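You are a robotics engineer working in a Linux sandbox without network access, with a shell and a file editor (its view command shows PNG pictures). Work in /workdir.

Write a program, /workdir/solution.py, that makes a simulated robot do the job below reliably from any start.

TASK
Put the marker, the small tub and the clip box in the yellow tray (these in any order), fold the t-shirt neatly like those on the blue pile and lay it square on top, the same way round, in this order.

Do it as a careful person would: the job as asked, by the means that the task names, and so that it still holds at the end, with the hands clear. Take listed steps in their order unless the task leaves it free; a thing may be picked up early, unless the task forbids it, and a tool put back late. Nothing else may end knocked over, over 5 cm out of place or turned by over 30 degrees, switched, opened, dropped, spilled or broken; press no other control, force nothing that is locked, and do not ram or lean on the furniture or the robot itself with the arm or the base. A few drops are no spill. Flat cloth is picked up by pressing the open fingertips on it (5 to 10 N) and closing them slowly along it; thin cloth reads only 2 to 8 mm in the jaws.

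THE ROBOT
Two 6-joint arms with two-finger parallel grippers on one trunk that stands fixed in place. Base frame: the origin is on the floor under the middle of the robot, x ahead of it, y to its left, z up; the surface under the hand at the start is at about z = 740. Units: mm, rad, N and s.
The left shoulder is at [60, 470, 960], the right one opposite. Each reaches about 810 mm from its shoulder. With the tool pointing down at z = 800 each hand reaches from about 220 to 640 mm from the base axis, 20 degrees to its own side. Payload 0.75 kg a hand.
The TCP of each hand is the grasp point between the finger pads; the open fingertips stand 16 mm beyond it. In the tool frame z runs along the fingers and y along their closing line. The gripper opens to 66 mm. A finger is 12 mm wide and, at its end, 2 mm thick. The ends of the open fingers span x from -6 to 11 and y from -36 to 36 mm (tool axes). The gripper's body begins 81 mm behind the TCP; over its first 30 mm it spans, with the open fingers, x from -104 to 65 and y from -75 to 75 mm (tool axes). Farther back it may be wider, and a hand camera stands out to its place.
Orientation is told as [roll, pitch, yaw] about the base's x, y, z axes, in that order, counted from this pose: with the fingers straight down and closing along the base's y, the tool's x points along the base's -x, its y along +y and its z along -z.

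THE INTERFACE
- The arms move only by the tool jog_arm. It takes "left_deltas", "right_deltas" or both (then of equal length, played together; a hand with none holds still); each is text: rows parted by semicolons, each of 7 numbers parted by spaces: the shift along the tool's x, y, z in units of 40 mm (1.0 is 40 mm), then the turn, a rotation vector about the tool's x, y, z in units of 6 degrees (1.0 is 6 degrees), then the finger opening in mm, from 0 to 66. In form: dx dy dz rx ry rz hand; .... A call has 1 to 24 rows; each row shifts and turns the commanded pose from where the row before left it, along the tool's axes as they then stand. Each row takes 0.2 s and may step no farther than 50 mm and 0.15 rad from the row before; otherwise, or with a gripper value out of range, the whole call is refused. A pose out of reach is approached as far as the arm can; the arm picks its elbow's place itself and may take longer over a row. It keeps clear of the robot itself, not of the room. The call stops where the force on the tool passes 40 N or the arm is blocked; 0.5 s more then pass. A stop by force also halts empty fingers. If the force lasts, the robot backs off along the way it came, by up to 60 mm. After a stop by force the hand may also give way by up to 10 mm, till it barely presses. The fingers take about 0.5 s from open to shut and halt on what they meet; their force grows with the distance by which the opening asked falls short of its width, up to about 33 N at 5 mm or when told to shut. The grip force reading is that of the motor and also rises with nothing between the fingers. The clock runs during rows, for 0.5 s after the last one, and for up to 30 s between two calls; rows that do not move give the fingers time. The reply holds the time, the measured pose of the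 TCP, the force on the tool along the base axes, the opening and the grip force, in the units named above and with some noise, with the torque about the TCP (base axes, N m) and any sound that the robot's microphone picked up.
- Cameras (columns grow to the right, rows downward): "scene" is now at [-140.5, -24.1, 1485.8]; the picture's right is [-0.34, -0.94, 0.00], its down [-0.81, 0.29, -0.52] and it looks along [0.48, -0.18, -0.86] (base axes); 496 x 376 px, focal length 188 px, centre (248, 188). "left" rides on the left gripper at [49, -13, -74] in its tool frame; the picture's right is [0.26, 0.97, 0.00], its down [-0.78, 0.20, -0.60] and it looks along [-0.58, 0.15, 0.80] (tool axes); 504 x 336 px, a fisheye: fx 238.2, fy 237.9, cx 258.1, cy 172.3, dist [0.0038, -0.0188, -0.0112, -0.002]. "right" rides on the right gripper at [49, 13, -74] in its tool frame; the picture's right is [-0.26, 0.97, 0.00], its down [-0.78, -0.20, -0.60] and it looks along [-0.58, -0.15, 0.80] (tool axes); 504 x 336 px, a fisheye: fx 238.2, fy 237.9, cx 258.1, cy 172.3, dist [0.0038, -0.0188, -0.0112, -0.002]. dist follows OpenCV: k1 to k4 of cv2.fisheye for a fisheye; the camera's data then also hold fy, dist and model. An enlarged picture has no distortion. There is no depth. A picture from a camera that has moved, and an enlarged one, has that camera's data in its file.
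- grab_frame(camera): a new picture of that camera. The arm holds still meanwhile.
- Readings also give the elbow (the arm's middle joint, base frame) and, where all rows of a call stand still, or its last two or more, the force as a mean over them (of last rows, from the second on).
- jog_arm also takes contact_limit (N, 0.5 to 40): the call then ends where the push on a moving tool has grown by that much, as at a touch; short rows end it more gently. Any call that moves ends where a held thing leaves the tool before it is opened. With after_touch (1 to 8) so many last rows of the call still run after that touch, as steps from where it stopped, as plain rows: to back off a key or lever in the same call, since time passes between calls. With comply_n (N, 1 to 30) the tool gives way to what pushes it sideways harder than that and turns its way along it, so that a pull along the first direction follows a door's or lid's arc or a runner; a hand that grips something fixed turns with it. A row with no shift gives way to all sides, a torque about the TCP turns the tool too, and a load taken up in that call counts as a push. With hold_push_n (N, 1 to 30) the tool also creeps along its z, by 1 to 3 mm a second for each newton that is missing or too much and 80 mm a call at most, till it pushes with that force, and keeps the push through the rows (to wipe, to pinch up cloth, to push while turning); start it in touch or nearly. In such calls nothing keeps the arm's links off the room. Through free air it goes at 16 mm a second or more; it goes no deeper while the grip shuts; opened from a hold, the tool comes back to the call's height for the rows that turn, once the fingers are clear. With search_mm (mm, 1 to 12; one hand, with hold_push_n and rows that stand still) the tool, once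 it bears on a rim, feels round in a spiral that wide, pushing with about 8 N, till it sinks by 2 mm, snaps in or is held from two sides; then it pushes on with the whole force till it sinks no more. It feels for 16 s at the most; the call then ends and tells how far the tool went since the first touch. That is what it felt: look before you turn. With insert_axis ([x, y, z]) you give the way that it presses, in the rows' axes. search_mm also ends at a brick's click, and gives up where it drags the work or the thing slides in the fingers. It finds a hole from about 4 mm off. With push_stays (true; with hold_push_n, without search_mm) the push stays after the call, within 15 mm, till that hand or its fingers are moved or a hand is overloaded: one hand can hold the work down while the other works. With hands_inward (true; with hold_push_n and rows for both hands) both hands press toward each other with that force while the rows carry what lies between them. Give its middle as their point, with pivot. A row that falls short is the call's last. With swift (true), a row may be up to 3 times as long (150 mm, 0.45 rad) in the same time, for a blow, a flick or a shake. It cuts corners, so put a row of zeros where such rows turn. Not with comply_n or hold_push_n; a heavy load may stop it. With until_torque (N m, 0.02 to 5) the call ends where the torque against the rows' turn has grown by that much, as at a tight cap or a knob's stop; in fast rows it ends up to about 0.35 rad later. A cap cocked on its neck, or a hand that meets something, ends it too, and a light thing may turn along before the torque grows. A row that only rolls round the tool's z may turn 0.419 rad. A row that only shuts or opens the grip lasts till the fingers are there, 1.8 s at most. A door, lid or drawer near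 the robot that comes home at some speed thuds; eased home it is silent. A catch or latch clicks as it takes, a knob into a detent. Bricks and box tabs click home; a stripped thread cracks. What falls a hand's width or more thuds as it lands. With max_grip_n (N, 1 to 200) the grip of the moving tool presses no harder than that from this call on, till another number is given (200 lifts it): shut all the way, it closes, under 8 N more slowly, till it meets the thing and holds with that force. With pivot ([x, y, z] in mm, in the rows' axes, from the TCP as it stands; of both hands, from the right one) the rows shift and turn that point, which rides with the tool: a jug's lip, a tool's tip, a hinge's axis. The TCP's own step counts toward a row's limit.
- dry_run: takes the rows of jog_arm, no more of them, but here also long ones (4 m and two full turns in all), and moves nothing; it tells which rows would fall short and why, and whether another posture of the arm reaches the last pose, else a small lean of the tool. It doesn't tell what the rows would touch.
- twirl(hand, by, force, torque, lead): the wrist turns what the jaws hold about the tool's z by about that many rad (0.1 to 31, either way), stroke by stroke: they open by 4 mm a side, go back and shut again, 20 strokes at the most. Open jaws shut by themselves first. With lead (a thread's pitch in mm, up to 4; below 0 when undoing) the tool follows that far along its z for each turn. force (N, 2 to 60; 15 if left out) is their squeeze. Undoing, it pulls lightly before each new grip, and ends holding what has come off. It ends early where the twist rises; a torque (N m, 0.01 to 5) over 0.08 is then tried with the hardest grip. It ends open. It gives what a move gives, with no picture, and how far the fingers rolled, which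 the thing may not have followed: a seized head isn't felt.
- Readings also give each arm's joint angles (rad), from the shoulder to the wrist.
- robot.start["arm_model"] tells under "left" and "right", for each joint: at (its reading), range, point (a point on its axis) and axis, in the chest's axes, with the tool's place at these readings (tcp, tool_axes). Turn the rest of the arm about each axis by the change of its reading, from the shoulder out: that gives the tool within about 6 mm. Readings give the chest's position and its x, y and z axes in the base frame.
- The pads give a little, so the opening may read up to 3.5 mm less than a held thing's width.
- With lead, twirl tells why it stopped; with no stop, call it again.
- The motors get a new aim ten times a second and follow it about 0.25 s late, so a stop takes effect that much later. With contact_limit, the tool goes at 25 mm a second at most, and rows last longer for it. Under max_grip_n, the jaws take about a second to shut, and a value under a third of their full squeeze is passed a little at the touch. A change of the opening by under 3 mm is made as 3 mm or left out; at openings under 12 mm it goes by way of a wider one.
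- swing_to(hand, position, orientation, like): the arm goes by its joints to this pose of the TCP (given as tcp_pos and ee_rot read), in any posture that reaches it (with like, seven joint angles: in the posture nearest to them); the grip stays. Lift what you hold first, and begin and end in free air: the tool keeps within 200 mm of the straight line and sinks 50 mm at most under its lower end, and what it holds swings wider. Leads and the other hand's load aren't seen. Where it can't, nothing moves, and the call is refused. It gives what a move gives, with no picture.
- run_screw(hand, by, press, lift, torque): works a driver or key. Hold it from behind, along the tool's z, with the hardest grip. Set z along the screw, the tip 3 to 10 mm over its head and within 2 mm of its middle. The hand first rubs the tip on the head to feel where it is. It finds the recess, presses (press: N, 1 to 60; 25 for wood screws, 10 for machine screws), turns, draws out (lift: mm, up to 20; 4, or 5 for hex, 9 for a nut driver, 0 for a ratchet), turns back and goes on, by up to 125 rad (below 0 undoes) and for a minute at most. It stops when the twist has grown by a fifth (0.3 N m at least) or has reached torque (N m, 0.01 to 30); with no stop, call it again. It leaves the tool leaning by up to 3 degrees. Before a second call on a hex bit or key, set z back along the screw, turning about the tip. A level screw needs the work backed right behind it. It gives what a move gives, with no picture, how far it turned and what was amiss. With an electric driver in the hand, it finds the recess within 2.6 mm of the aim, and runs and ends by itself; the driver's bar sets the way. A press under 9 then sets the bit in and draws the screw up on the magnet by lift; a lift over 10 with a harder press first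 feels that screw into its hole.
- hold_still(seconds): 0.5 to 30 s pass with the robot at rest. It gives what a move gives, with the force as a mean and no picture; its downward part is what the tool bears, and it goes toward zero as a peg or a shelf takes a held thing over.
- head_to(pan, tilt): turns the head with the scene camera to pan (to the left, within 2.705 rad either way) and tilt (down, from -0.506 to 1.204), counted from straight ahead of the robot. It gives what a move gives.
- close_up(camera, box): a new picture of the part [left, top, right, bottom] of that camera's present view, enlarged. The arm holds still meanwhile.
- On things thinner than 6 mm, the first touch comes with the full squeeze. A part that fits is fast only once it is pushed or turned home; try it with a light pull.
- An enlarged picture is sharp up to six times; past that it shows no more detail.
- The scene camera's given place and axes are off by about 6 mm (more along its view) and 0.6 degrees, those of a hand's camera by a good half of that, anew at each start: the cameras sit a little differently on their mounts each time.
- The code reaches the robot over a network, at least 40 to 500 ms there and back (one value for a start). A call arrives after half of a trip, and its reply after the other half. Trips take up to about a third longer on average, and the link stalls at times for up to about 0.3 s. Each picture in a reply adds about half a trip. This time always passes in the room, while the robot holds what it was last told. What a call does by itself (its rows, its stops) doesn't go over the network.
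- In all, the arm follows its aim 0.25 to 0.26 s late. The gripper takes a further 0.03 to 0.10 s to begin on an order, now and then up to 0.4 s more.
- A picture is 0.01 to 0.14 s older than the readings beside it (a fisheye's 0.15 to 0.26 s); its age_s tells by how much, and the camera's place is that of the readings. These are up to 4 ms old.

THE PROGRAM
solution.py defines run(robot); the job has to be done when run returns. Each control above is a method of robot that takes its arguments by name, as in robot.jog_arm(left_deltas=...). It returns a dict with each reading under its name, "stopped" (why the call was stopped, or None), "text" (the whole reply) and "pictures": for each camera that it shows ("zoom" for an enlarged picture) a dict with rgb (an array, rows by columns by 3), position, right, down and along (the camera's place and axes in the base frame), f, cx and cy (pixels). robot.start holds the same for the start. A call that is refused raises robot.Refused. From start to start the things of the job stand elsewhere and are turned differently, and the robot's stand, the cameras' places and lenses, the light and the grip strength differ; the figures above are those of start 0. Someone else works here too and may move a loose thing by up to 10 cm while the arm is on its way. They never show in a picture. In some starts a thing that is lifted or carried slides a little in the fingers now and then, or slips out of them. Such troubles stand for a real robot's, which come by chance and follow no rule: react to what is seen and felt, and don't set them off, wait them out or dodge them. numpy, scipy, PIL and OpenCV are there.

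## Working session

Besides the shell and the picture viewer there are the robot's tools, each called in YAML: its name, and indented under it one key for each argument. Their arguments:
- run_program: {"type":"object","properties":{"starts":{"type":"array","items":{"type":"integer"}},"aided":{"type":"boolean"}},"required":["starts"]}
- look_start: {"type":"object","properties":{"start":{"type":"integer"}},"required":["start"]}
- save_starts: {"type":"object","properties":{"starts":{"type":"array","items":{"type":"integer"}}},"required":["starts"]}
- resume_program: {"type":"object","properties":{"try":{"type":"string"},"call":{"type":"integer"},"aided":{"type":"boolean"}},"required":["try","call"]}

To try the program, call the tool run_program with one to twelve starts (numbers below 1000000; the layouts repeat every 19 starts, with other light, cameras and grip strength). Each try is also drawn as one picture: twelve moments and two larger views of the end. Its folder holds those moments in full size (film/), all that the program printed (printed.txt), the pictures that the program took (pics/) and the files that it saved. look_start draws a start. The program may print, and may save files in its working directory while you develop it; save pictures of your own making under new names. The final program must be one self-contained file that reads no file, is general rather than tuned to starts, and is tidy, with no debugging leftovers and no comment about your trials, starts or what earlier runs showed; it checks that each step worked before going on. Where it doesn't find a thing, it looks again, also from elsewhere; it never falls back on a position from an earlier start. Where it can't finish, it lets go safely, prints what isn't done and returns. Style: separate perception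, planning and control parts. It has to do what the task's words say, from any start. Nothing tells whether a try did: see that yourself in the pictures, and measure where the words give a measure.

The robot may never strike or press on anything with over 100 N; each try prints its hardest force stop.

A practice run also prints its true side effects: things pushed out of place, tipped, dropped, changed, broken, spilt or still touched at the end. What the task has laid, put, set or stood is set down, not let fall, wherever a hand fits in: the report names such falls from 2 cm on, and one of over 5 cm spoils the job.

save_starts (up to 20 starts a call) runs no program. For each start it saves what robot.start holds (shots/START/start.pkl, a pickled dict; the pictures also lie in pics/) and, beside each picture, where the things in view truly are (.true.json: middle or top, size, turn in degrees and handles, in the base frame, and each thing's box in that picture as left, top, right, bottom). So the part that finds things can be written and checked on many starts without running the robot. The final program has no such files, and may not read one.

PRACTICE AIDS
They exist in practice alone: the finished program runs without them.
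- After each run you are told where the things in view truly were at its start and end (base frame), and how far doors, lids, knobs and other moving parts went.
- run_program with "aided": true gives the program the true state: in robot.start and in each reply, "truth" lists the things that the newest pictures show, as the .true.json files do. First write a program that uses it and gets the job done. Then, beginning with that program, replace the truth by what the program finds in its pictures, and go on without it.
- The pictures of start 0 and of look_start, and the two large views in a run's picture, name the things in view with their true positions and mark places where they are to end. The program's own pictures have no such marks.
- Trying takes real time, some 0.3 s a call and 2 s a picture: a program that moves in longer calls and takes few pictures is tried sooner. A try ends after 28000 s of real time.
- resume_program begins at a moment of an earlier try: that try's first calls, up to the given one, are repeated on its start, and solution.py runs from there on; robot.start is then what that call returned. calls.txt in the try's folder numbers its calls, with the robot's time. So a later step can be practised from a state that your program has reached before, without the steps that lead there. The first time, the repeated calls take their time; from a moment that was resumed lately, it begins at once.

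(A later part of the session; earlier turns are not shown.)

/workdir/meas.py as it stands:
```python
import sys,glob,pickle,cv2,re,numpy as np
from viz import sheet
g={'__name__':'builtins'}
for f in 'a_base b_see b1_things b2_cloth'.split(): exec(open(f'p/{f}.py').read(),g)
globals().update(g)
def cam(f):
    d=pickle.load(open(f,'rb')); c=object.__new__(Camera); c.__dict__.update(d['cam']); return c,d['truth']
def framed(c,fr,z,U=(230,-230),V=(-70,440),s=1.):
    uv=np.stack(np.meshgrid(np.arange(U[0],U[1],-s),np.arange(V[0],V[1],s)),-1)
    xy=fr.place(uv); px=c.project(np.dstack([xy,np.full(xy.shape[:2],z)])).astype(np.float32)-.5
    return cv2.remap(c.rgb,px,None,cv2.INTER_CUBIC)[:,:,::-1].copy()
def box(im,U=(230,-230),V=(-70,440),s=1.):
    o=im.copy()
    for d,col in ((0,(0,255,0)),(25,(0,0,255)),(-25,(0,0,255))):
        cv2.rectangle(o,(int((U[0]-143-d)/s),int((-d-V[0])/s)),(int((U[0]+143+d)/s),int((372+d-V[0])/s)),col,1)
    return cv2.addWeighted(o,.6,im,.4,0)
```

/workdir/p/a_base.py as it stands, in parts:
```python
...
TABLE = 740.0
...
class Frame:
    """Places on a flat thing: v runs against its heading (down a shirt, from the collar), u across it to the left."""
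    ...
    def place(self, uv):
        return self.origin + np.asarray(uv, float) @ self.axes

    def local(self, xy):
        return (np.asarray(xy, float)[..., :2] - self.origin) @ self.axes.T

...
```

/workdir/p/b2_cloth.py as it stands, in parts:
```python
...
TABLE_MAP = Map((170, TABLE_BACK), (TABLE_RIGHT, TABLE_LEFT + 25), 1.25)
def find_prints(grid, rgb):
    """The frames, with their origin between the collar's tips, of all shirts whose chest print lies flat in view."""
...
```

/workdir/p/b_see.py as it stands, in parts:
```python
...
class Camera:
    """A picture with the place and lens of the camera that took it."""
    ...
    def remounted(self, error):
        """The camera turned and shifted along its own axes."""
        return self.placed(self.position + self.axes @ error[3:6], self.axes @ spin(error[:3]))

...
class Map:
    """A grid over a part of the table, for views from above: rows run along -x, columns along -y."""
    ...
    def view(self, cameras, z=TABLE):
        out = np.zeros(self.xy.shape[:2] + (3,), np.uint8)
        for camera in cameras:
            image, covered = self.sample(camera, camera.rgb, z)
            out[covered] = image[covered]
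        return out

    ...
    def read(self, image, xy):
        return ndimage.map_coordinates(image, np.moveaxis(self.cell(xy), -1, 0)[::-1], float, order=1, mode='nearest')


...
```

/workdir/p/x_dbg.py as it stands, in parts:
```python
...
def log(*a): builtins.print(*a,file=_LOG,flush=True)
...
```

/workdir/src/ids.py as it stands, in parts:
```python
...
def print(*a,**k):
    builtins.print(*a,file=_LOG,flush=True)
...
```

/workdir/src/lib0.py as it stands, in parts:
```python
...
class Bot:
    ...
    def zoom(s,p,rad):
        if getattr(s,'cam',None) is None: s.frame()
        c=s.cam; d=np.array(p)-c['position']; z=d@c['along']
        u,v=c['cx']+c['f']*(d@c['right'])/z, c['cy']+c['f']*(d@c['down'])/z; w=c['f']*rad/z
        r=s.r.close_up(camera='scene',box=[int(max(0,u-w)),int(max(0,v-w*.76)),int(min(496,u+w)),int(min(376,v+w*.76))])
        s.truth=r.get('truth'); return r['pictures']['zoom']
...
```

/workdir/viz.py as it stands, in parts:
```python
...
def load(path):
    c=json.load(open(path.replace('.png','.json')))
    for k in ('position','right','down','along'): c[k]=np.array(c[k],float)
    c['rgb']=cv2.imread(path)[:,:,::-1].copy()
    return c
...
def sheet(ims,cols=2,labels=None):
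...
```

View /workdir/tmp/a.png

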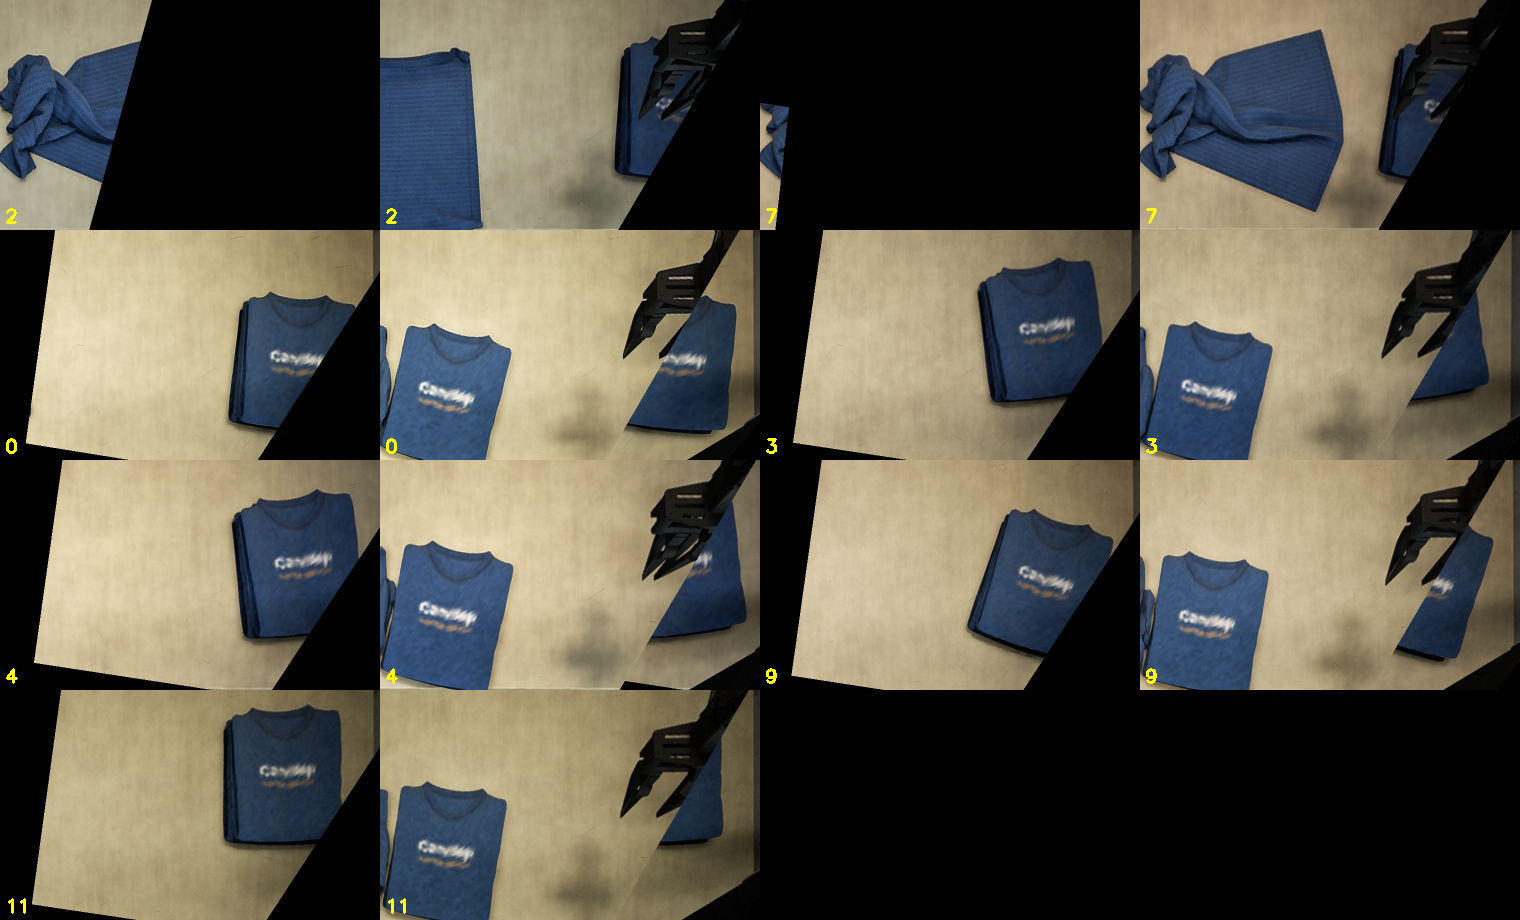

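```bash
cd /workdir; ls runs/020_start2/pics/*.png | xargs -n1 basename | tr '\n' ' '; echo; grep -n -E 'close_up|grab_frame' runs/020_start2/calls.txt | tail -22 | cut -c1-150; ls runs/020_start9/pics/*.png | xargs -n1 basename | tr '\n' ' '; echo;  grep -n -E 'close_up|grab_frame' runs/020_start9/calls.txt | tail -22 | cut -c1-150
```

```text
000_left.png 000_right.png 000_scene.png 005_scene.png 006_zoom.png 007_zoom.png 008_zoom.png 009_zoom.png 012_left.png 013_right.png 017_left.png 018_right.png 021_left.png 022_right.png 026_left.png 027_right.png 030_left.png 031_right.png 035_left.png 036_right.png 039_left.png 040_right.png 043_zoom.png 046_left.png 048_left.png 054_zoom.png 065_zoom.png 070_left.png 072_left.png 077_zoom.png 088_zoom.png 094_left.png 098_left.png 106_zoom.png 111_left.png 115_left.png 120_left.png 123_left.png 126_left.png 129_left.png 134_zoom.png 143_zoom.png 147_zoom.png 148_zoom.png 149_zoom.png 150_zoom.png 151_zoom.png 152_zoom.png 153_zoom.png 166_zoom.png 167_zoom.png 168_zoom.png 169_zoom.png 189_zoom.png 190_zoom.png 212_zoom.png 213_zoom.png 216_zoom.png 217_zoom.png 218_zoom.png 219_zoom.png 223_zoom.png 224_zoom.png 225_zoom.png 238_zoom.png 239_zoom.png 240_zoom.png 
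128:128 137.8 s close_up
129:129 138.4 s close_up
130:130 138.7 s close_up
131:131 139.1 s close_up
142:142 156.1 s close_up
143:143 156.5 s close_up
144:144 156.8 s close_up
145:145 157.1 s close_up
162:162 188.4 s close_up
163:163 188.6 s close_up
180:180 223.3 s close_up
181:181 223.6 s close_up
184:184 226.9 s close_up
185:185 227.1 s close_up
186:186 227.4 s close_up
187:187 227.7 s close_up
190:190 231.0 s close_up
191:191 231.4 s close_up
192:192 231.7 s close_up
204:204 248.1 s close_up
205:205 248.5 s close_up
206:206 248.9 s close_up
000_left.png 000_right.png 000_scene.png 005_scene.png 006_zoom.png 007_zoom.png 008_zoom.png 009_zoom.png 012_left.png 013_right.png 017_left.png 018_right.png 021_left.png 022_right.png 026_left.png 027_right.png 031_left.png 032_right.png 035_left.png 036_right.png 040_left.png 041_right.png 044_zoom.png 048_left.png 051_left.png 056_zoom.png 067_zoom.png 073_left.png 076_left.png 081_zoom.png 091_zoom.png 097_left.png 100_left.png 107_zoom.png 113_left.png 118_left.png 125_zoom.png 130_left.png 132_left.png 137_zoom.png 147_zoom.png 150_zoom.png 151_zoom.png 152_zoom.png 153_zoom.png 155_zoom.png 156_zoom.png 157_zoom.png 170_zoom.png 171_zoom.png 172_zoom.png 173_zoom.png 193_zoom.png 194_zoom.png 216_zoom.png 217_zoom.png 220_zoom.png 221_zoom.png 222_zoom.png 223_zoom.png 237_zoom.png 238_zoom.png 239_zoom.png 260_zoom.png 261_zoom.png 270_zoom.png 272_zoom.png 273_zoom.png 274_zoom.png 275_zoom.png 277_zoom.png 278_zoom.png 291_zoom.png 292_zoom.png 293_zoom.png 
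166:166 200.8 s close_up
184:184 238.7 s close_up
185:185 239.0 s close_up
188:188 242.3 s close_up
189:189 242.7 s close_up
190:190 243.0 s close_up
191:191 243.3 s close_up
203:203 261.7 s close_up
204:204 262.1 s close_up
205:205 262.4 s close_up
224:224 300.0 s close_up
225:225 300.5 s close_up
233:233 313.2 s close_up
235:235 314.9 s close_up
236:236 315.2 s close_up
237:237 315.6 s close_up
238:238 315.9 s close_up
240:240 317.9 s close_up
241:241 318.3 s close_up
253:253 334.8 s close_up
254:254 335.2 s close_up
255:255 335.6 s close_up
```

```bash
cd /workdir; cat >> meas.py <<'E'
from viz import load
def zooms(d):
    cal=pickle.load(open(glob.glob(d+'/m01_cal.pkl')[0],'rb'))
    ts=[float(l.split()[1]) for l in open(d+'/calls.txt') if 'close_up' in l]
    fs=sorted(glob.glob(d+'/pics/*zoom.png'))
    assert len(ts)==len(fs),(len(ts),len(fs))
    return [(t,(lambda f=f:Camera(load(f)).remounted(cal[0]))) for t,f in zip(ts,fs)]
E
cat > tmp/t_pile.py <<'E'
import sys; sys.path.insert(0,'.')
from meas import *
ims=[];lab=[]
for s in (2,7,0,3,4,9,11):
    d=f'runs/020_start{s}'
    L=open(d+'/log.txt').read().split('\n')
    i=[k for k,l in enumerate(L) if l.startswith('!! Pile find')][0]
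    t=float(re.findall(r' t ([0-9.]+)',[l for l in L[i:] if 'call' in l][0])[0])
    Z=zooms(d); k=[j for j,z in enumerate(Z) if z[0]>=t][0]
    C=[z[1]() for z in Z[k-1:k+4]]
    for cs in (C[:1],C[1:]):
        rgb=TABLE_MAP.view(cs,TABLE+(34 if s in(2,7,4) else 59))
        print(s,'  ',[(f.origin.round(),round(f.angle)) for f in find_prints(TABLE_MAP,rgb)])
        ims.append(cv2.resize(rgb[100:560,440:1200,::-1],None,fx=.5,fy=.5,interpolation=cv2.INTER_AREA)); lab.append(str(s))
cv2.imwrite('tmp/a.png',sheet(ims,4,lab))
E
python3 tmp/t_pile.py
```

```text
2    [(array([217., 217.]), -179)]
2    [(array([220., 213.]), -178)]
7    [(array([174., 133.]), -166)]
7    [(array([174., 134.]), -166)]
0    []
0    []
3    []
3    []
4    []
4    []
9    [(array([ 245., -338.]), -161)]
9    [(array([ 244., -337.]), -161)]
11    []
11    []
```

View /workdir/tmp/a.png

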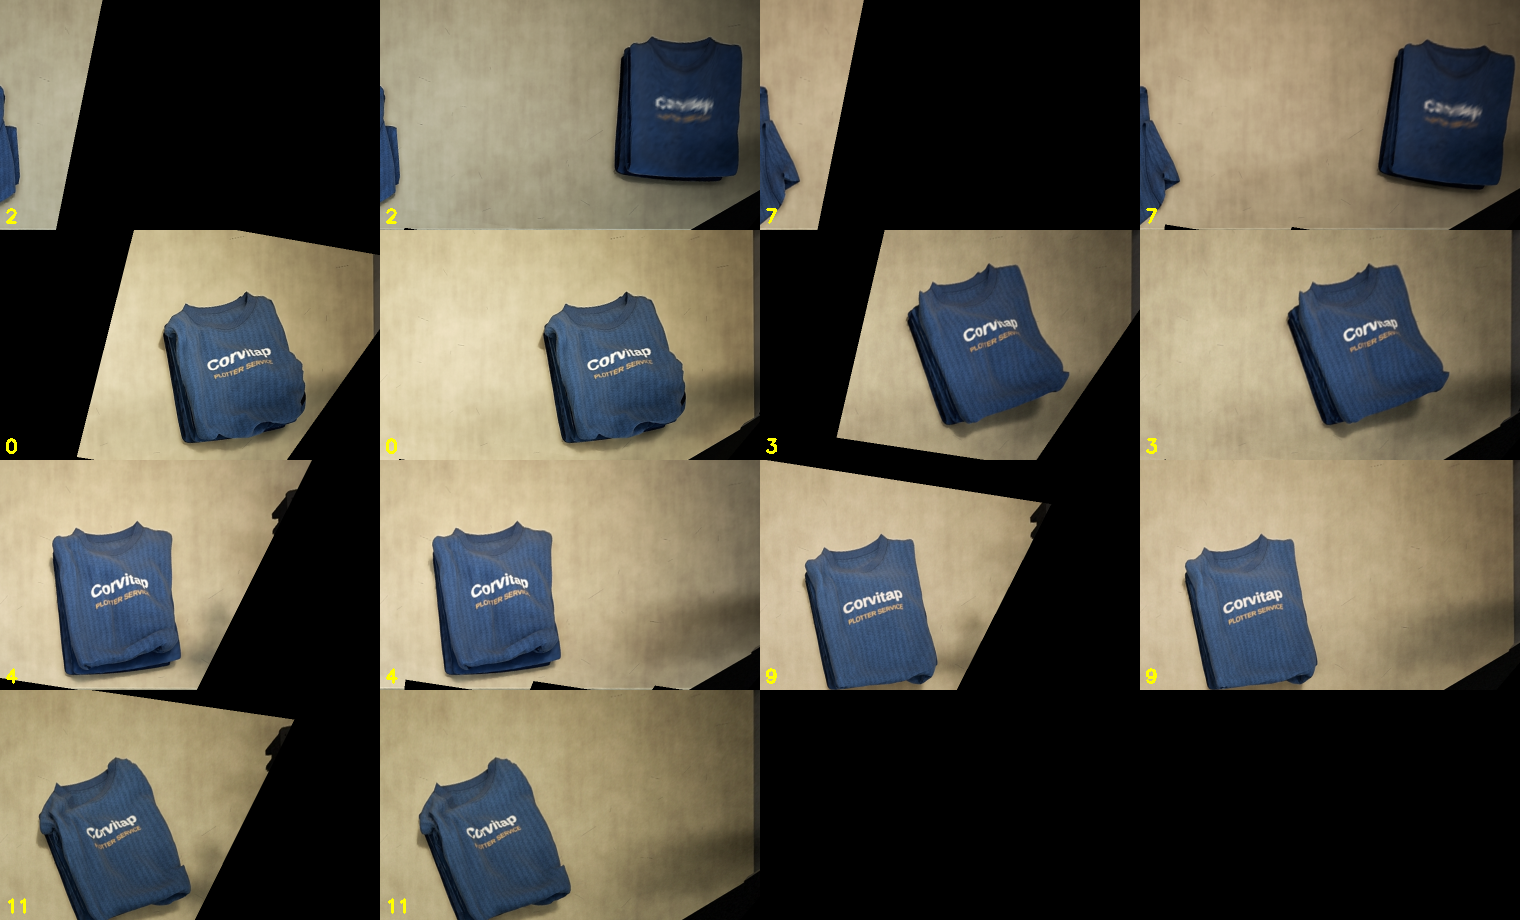

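```bash
cd /workdir; cat > tmp/fin.py <<'E'
import sys; sys.path.insert(0,'.')
from meas import *
# fin.py RUN [starts]
run=sys.argv[1]
ds=sorted(glob.glob(f'runs/{run}*'),key=lambda d:int(re.findall(r'start(\d+)',d)[0]))
if len(sys.argv)>2: ds=[d for d in ds if re.findall(r'start(\d+)',d)[0] in sys.argv[2].split(',')]
ims=[];lab=[]
for d in ds:
    s=re.findall(r'start(\d+)',d)[0]
    f=glob.glob(d+'/m*_final.pkl')
    if not f: continue
    c,T=cam(f[-1]); P=[t for t in T if t['name'].startswith('folded')]
    t=[t for t in T if t['name']=='work t-shirt'][0]
    if P:
        p=max(P,key=lambda t:t['centre'][2])
        if p['centre'][2]<760: print('only bottom')
    else:
        last=[x for x in sorted(glob.glob(d+'/m*_pile.pkl')) if x<f[-1]][-1]
        p=max([t for t in cam(last)[1] if t['name'].startswith('folded')],key=lambda t:t['centre'][2])
    fr=Frame(p['centre'][:2],p['yaw']+90); fr=Frame(fr.place((0,-186)),fr.angle)
    print(s,'top',t['top_z']-779,'corners',fr.local(t['corners']).round().tolist(),'own',fr.local(t['own_corners']).round().tolist())
    ims.append(box(framed(c,fr,792))); lab.append(s)
print(t)
cv2.imwrite('tmp/b.png',sheet(ims,4,lab))
E
python3 tmp/fin.py 020
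```

```text
0 top 59.0 corners [[-116.0, 357.0], [-101.0, 42.0], [130.0, 42.0], [120.0, 366.0]] own [[42.0, 66.0], [47.0, 141.0], [25.0, 141.0], [-48.0, 141.0]]
3 top 68.0 corners [[-88.0, 388.0], [-141.0, 49.0], [130.0, 35.0], [130.0, 370.0]] own [[65.0, 86.0], [27.0, 146.0], [51.0, 147.0], [-54.0, 138.0]]
6 top 50.0 corners [[-97.0, 365.0], [-146.0, 41.0], [136.0, 46.0], [125.0, 370.0]] own [[29.0, 101.0], [-24.0, 79.0], [45.0, 128.0], [-40.0, 144.0]]
9 top 49.0 corners [[-97.0, 393.0], [-135.0, 43.0], [144.0, 45.0], [132.0, 370.0]] own [[108.0, 52.0], [50.0, 165.0], [19.0, 127.0], [-58.0, 156.0]]
11 top 52.0 corners [[-115.0, 396.0], [-124.0, 37.0], [129.0, 45.0], [114.0, 378.0]] own [[69.0, 110.0], [59.0, 212.0], [50.0, 120.0], [127.0, 117.0]]
12 top 61.0 corners [[-97.0, 337.0], [-153.0, 67.0], [182.0, 72.0], [133.0, 373.0]] own [[70.0, 64.0], [-54.0, 42.0], [33.0, 117.0], [81.0, 96.0]]
13 top 70.0 corners [[-115.0, 372.0], [-120.0, 60.0], [152.0, 58.0], [117.0, 373.0]] own [[76.0, 51.0], [-4.0, 119.0], [32.0, 171.0], [93.0, 114.0]]
16 top 45.0 corners [[-123.0, 372.0], [-124.0, 39.0], [131.0, 44.0], [115.0, 376.0]] own [[37.0, 65.0], [-6.0, 90.0], [66.0, 146.0], [-62.0, 154.0]]
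{'name': 'work t-shirt', 'centre': [400.0, -146.0, 793.0], 'corners': [[216.0, -228.0, 797.0], [540.0, -304.0, 784.0], [593.0, -54.0, 797.0], [266.0, 5.0, 794.0]], 'top_z': 824.0, 'own_corners': [[551.0, -141.0, 781.0], [517.0, -177.0, 781.0], [479.0, -95.0, 781.0], [442.0, -218.0, 799.0]], 'lies_open': 0.26, 'neck': [583.0, -188.0, 783.0]}
```

View /workdir/tmp/b.png

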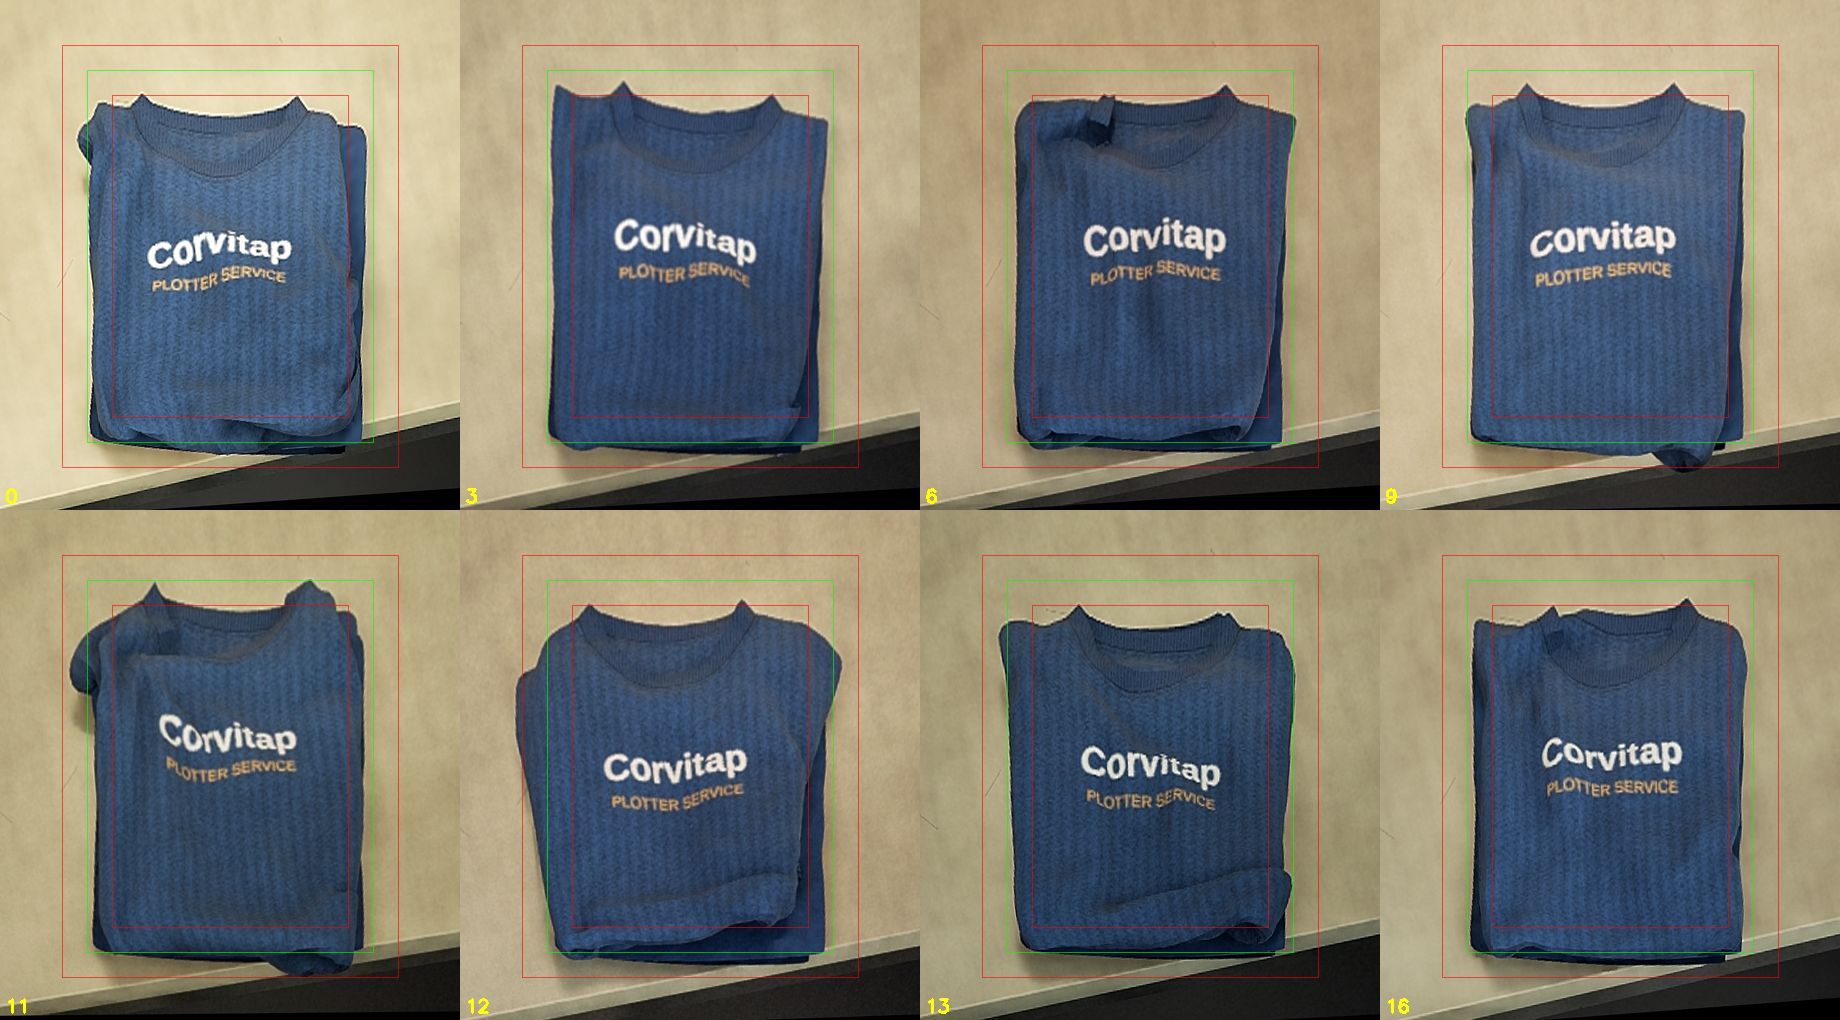

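```bash
cd /workdir; cat > tmp/cross.py <<'E'
import sys; sys.path.insert(0,'.')
from meas import *
run=sys.argv[1]
ds=sorted(glob.glob(f'runs/{run}*'),key=lambda d:int(re.findall(r'start(\d+)',d)[0]))
if len(sys.argv)>2: ds=[d for d in ds if re.findall(r'start(\d+)',d)[0] in sys.argv[2].split(',')]
def ascam(l):
    c=object.__new__(Camera); c.__dict__.update(l['cam']); return c
A=[];B=[];la=[];lb=[]
for d in ds:
    s=re.findall(r'start(\d+)',d)[0]
    F=sorted(glob.glob(d+'/m*_see.pkl'))
    if len(F)<3: continue
    for f,out,lab,grid,z in ((F[1],A,la,Map((170,800),(-300,560),1.75),744),(F[2],B,lb,Map((170,700),(-160,560),1.45),750)):
        L=pickle.load(open(f,'rb')); out.append(grid.view([ascam(l) for l in L],z)[:,:,::-1].copy()); lab.append(s)
        t=[t for t in L[-1]['truth'] if t['name']=='work t-shirt'][0]
        if out is B: print(s,t['top_z']-740,t['own_corners'])
cv2.imwrite('tmp/a.png',sheet(A,4,la)); cv2.imwrite('tmp/b.png',sheet(B,4,lb))
E
python3 tmp/cross.py 020
```

```text
0 38.0 [[301.0, -16.0, 742.0], [282.0, 410.0, 743.0], [342.0, 509.0, 760.0], [368.0, -21.0, 742.0]]
2 35.0 [[307.0, 51.0, 742.0], [298.0, 398.0, 742.0], [334.0, 506.0, 763.0], [360.0, -4.0, 741.0]]
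3 34.0 [[328.0, -4.0, 742.0], [328.0, 399.0, 752.0], [289.0, 482.0, 754.0], [407.0, -16.0, 741.0]]
4 40.0 [[298.0, 3.0, 742.0], [302.0, 383.0, 742.0], [332.0, 465.0, 758.0], [370.0, -38.0, 742.0]]
6 40.0 [[383.0, 49.0, 742.0], [383.0, 382.0, 741.0], [314.0, 470.0, 754.0], [336.0, -37.0, 746.0]]
7 37.0 [[338.0, 38.0, 741.0], [378.0, 417.0, 741.0], [267.0, 488.0, 759.0], [365.0, -66.0, 757.0]]
9 39.0 [[294.0, 44.0, 741.0], [345.0, 408.0, 741.0], [307.0, 474.0, 769.0], [380.0, -49.0, 742.0]]
11 44.0 [[351.0, 125.0, 742.0], [354.0, 434.0, 742.0], [280.0, 530.0, 748.0], [341.0, -9.0, 761.0]]
12 46.0 [[326.0, -3.0, 742.0], [276.0, 394.0, 742.0], [329.0, 485.0, 759.0], [359.0, -5.0, 749.0]]
13 36.0 [[316.0, -3.0, 742.0], [303.0, 377.0, 748.0], [317.0, 498.0, 751.0], [369.0, 40.0, 745.0]]
16 45.0 [[317.0, -7.0, 742.0], [298.0, 395.0, 745.0], [317.0, 487.0, 753.0], [362.0, -25.0, 741.0]]
```

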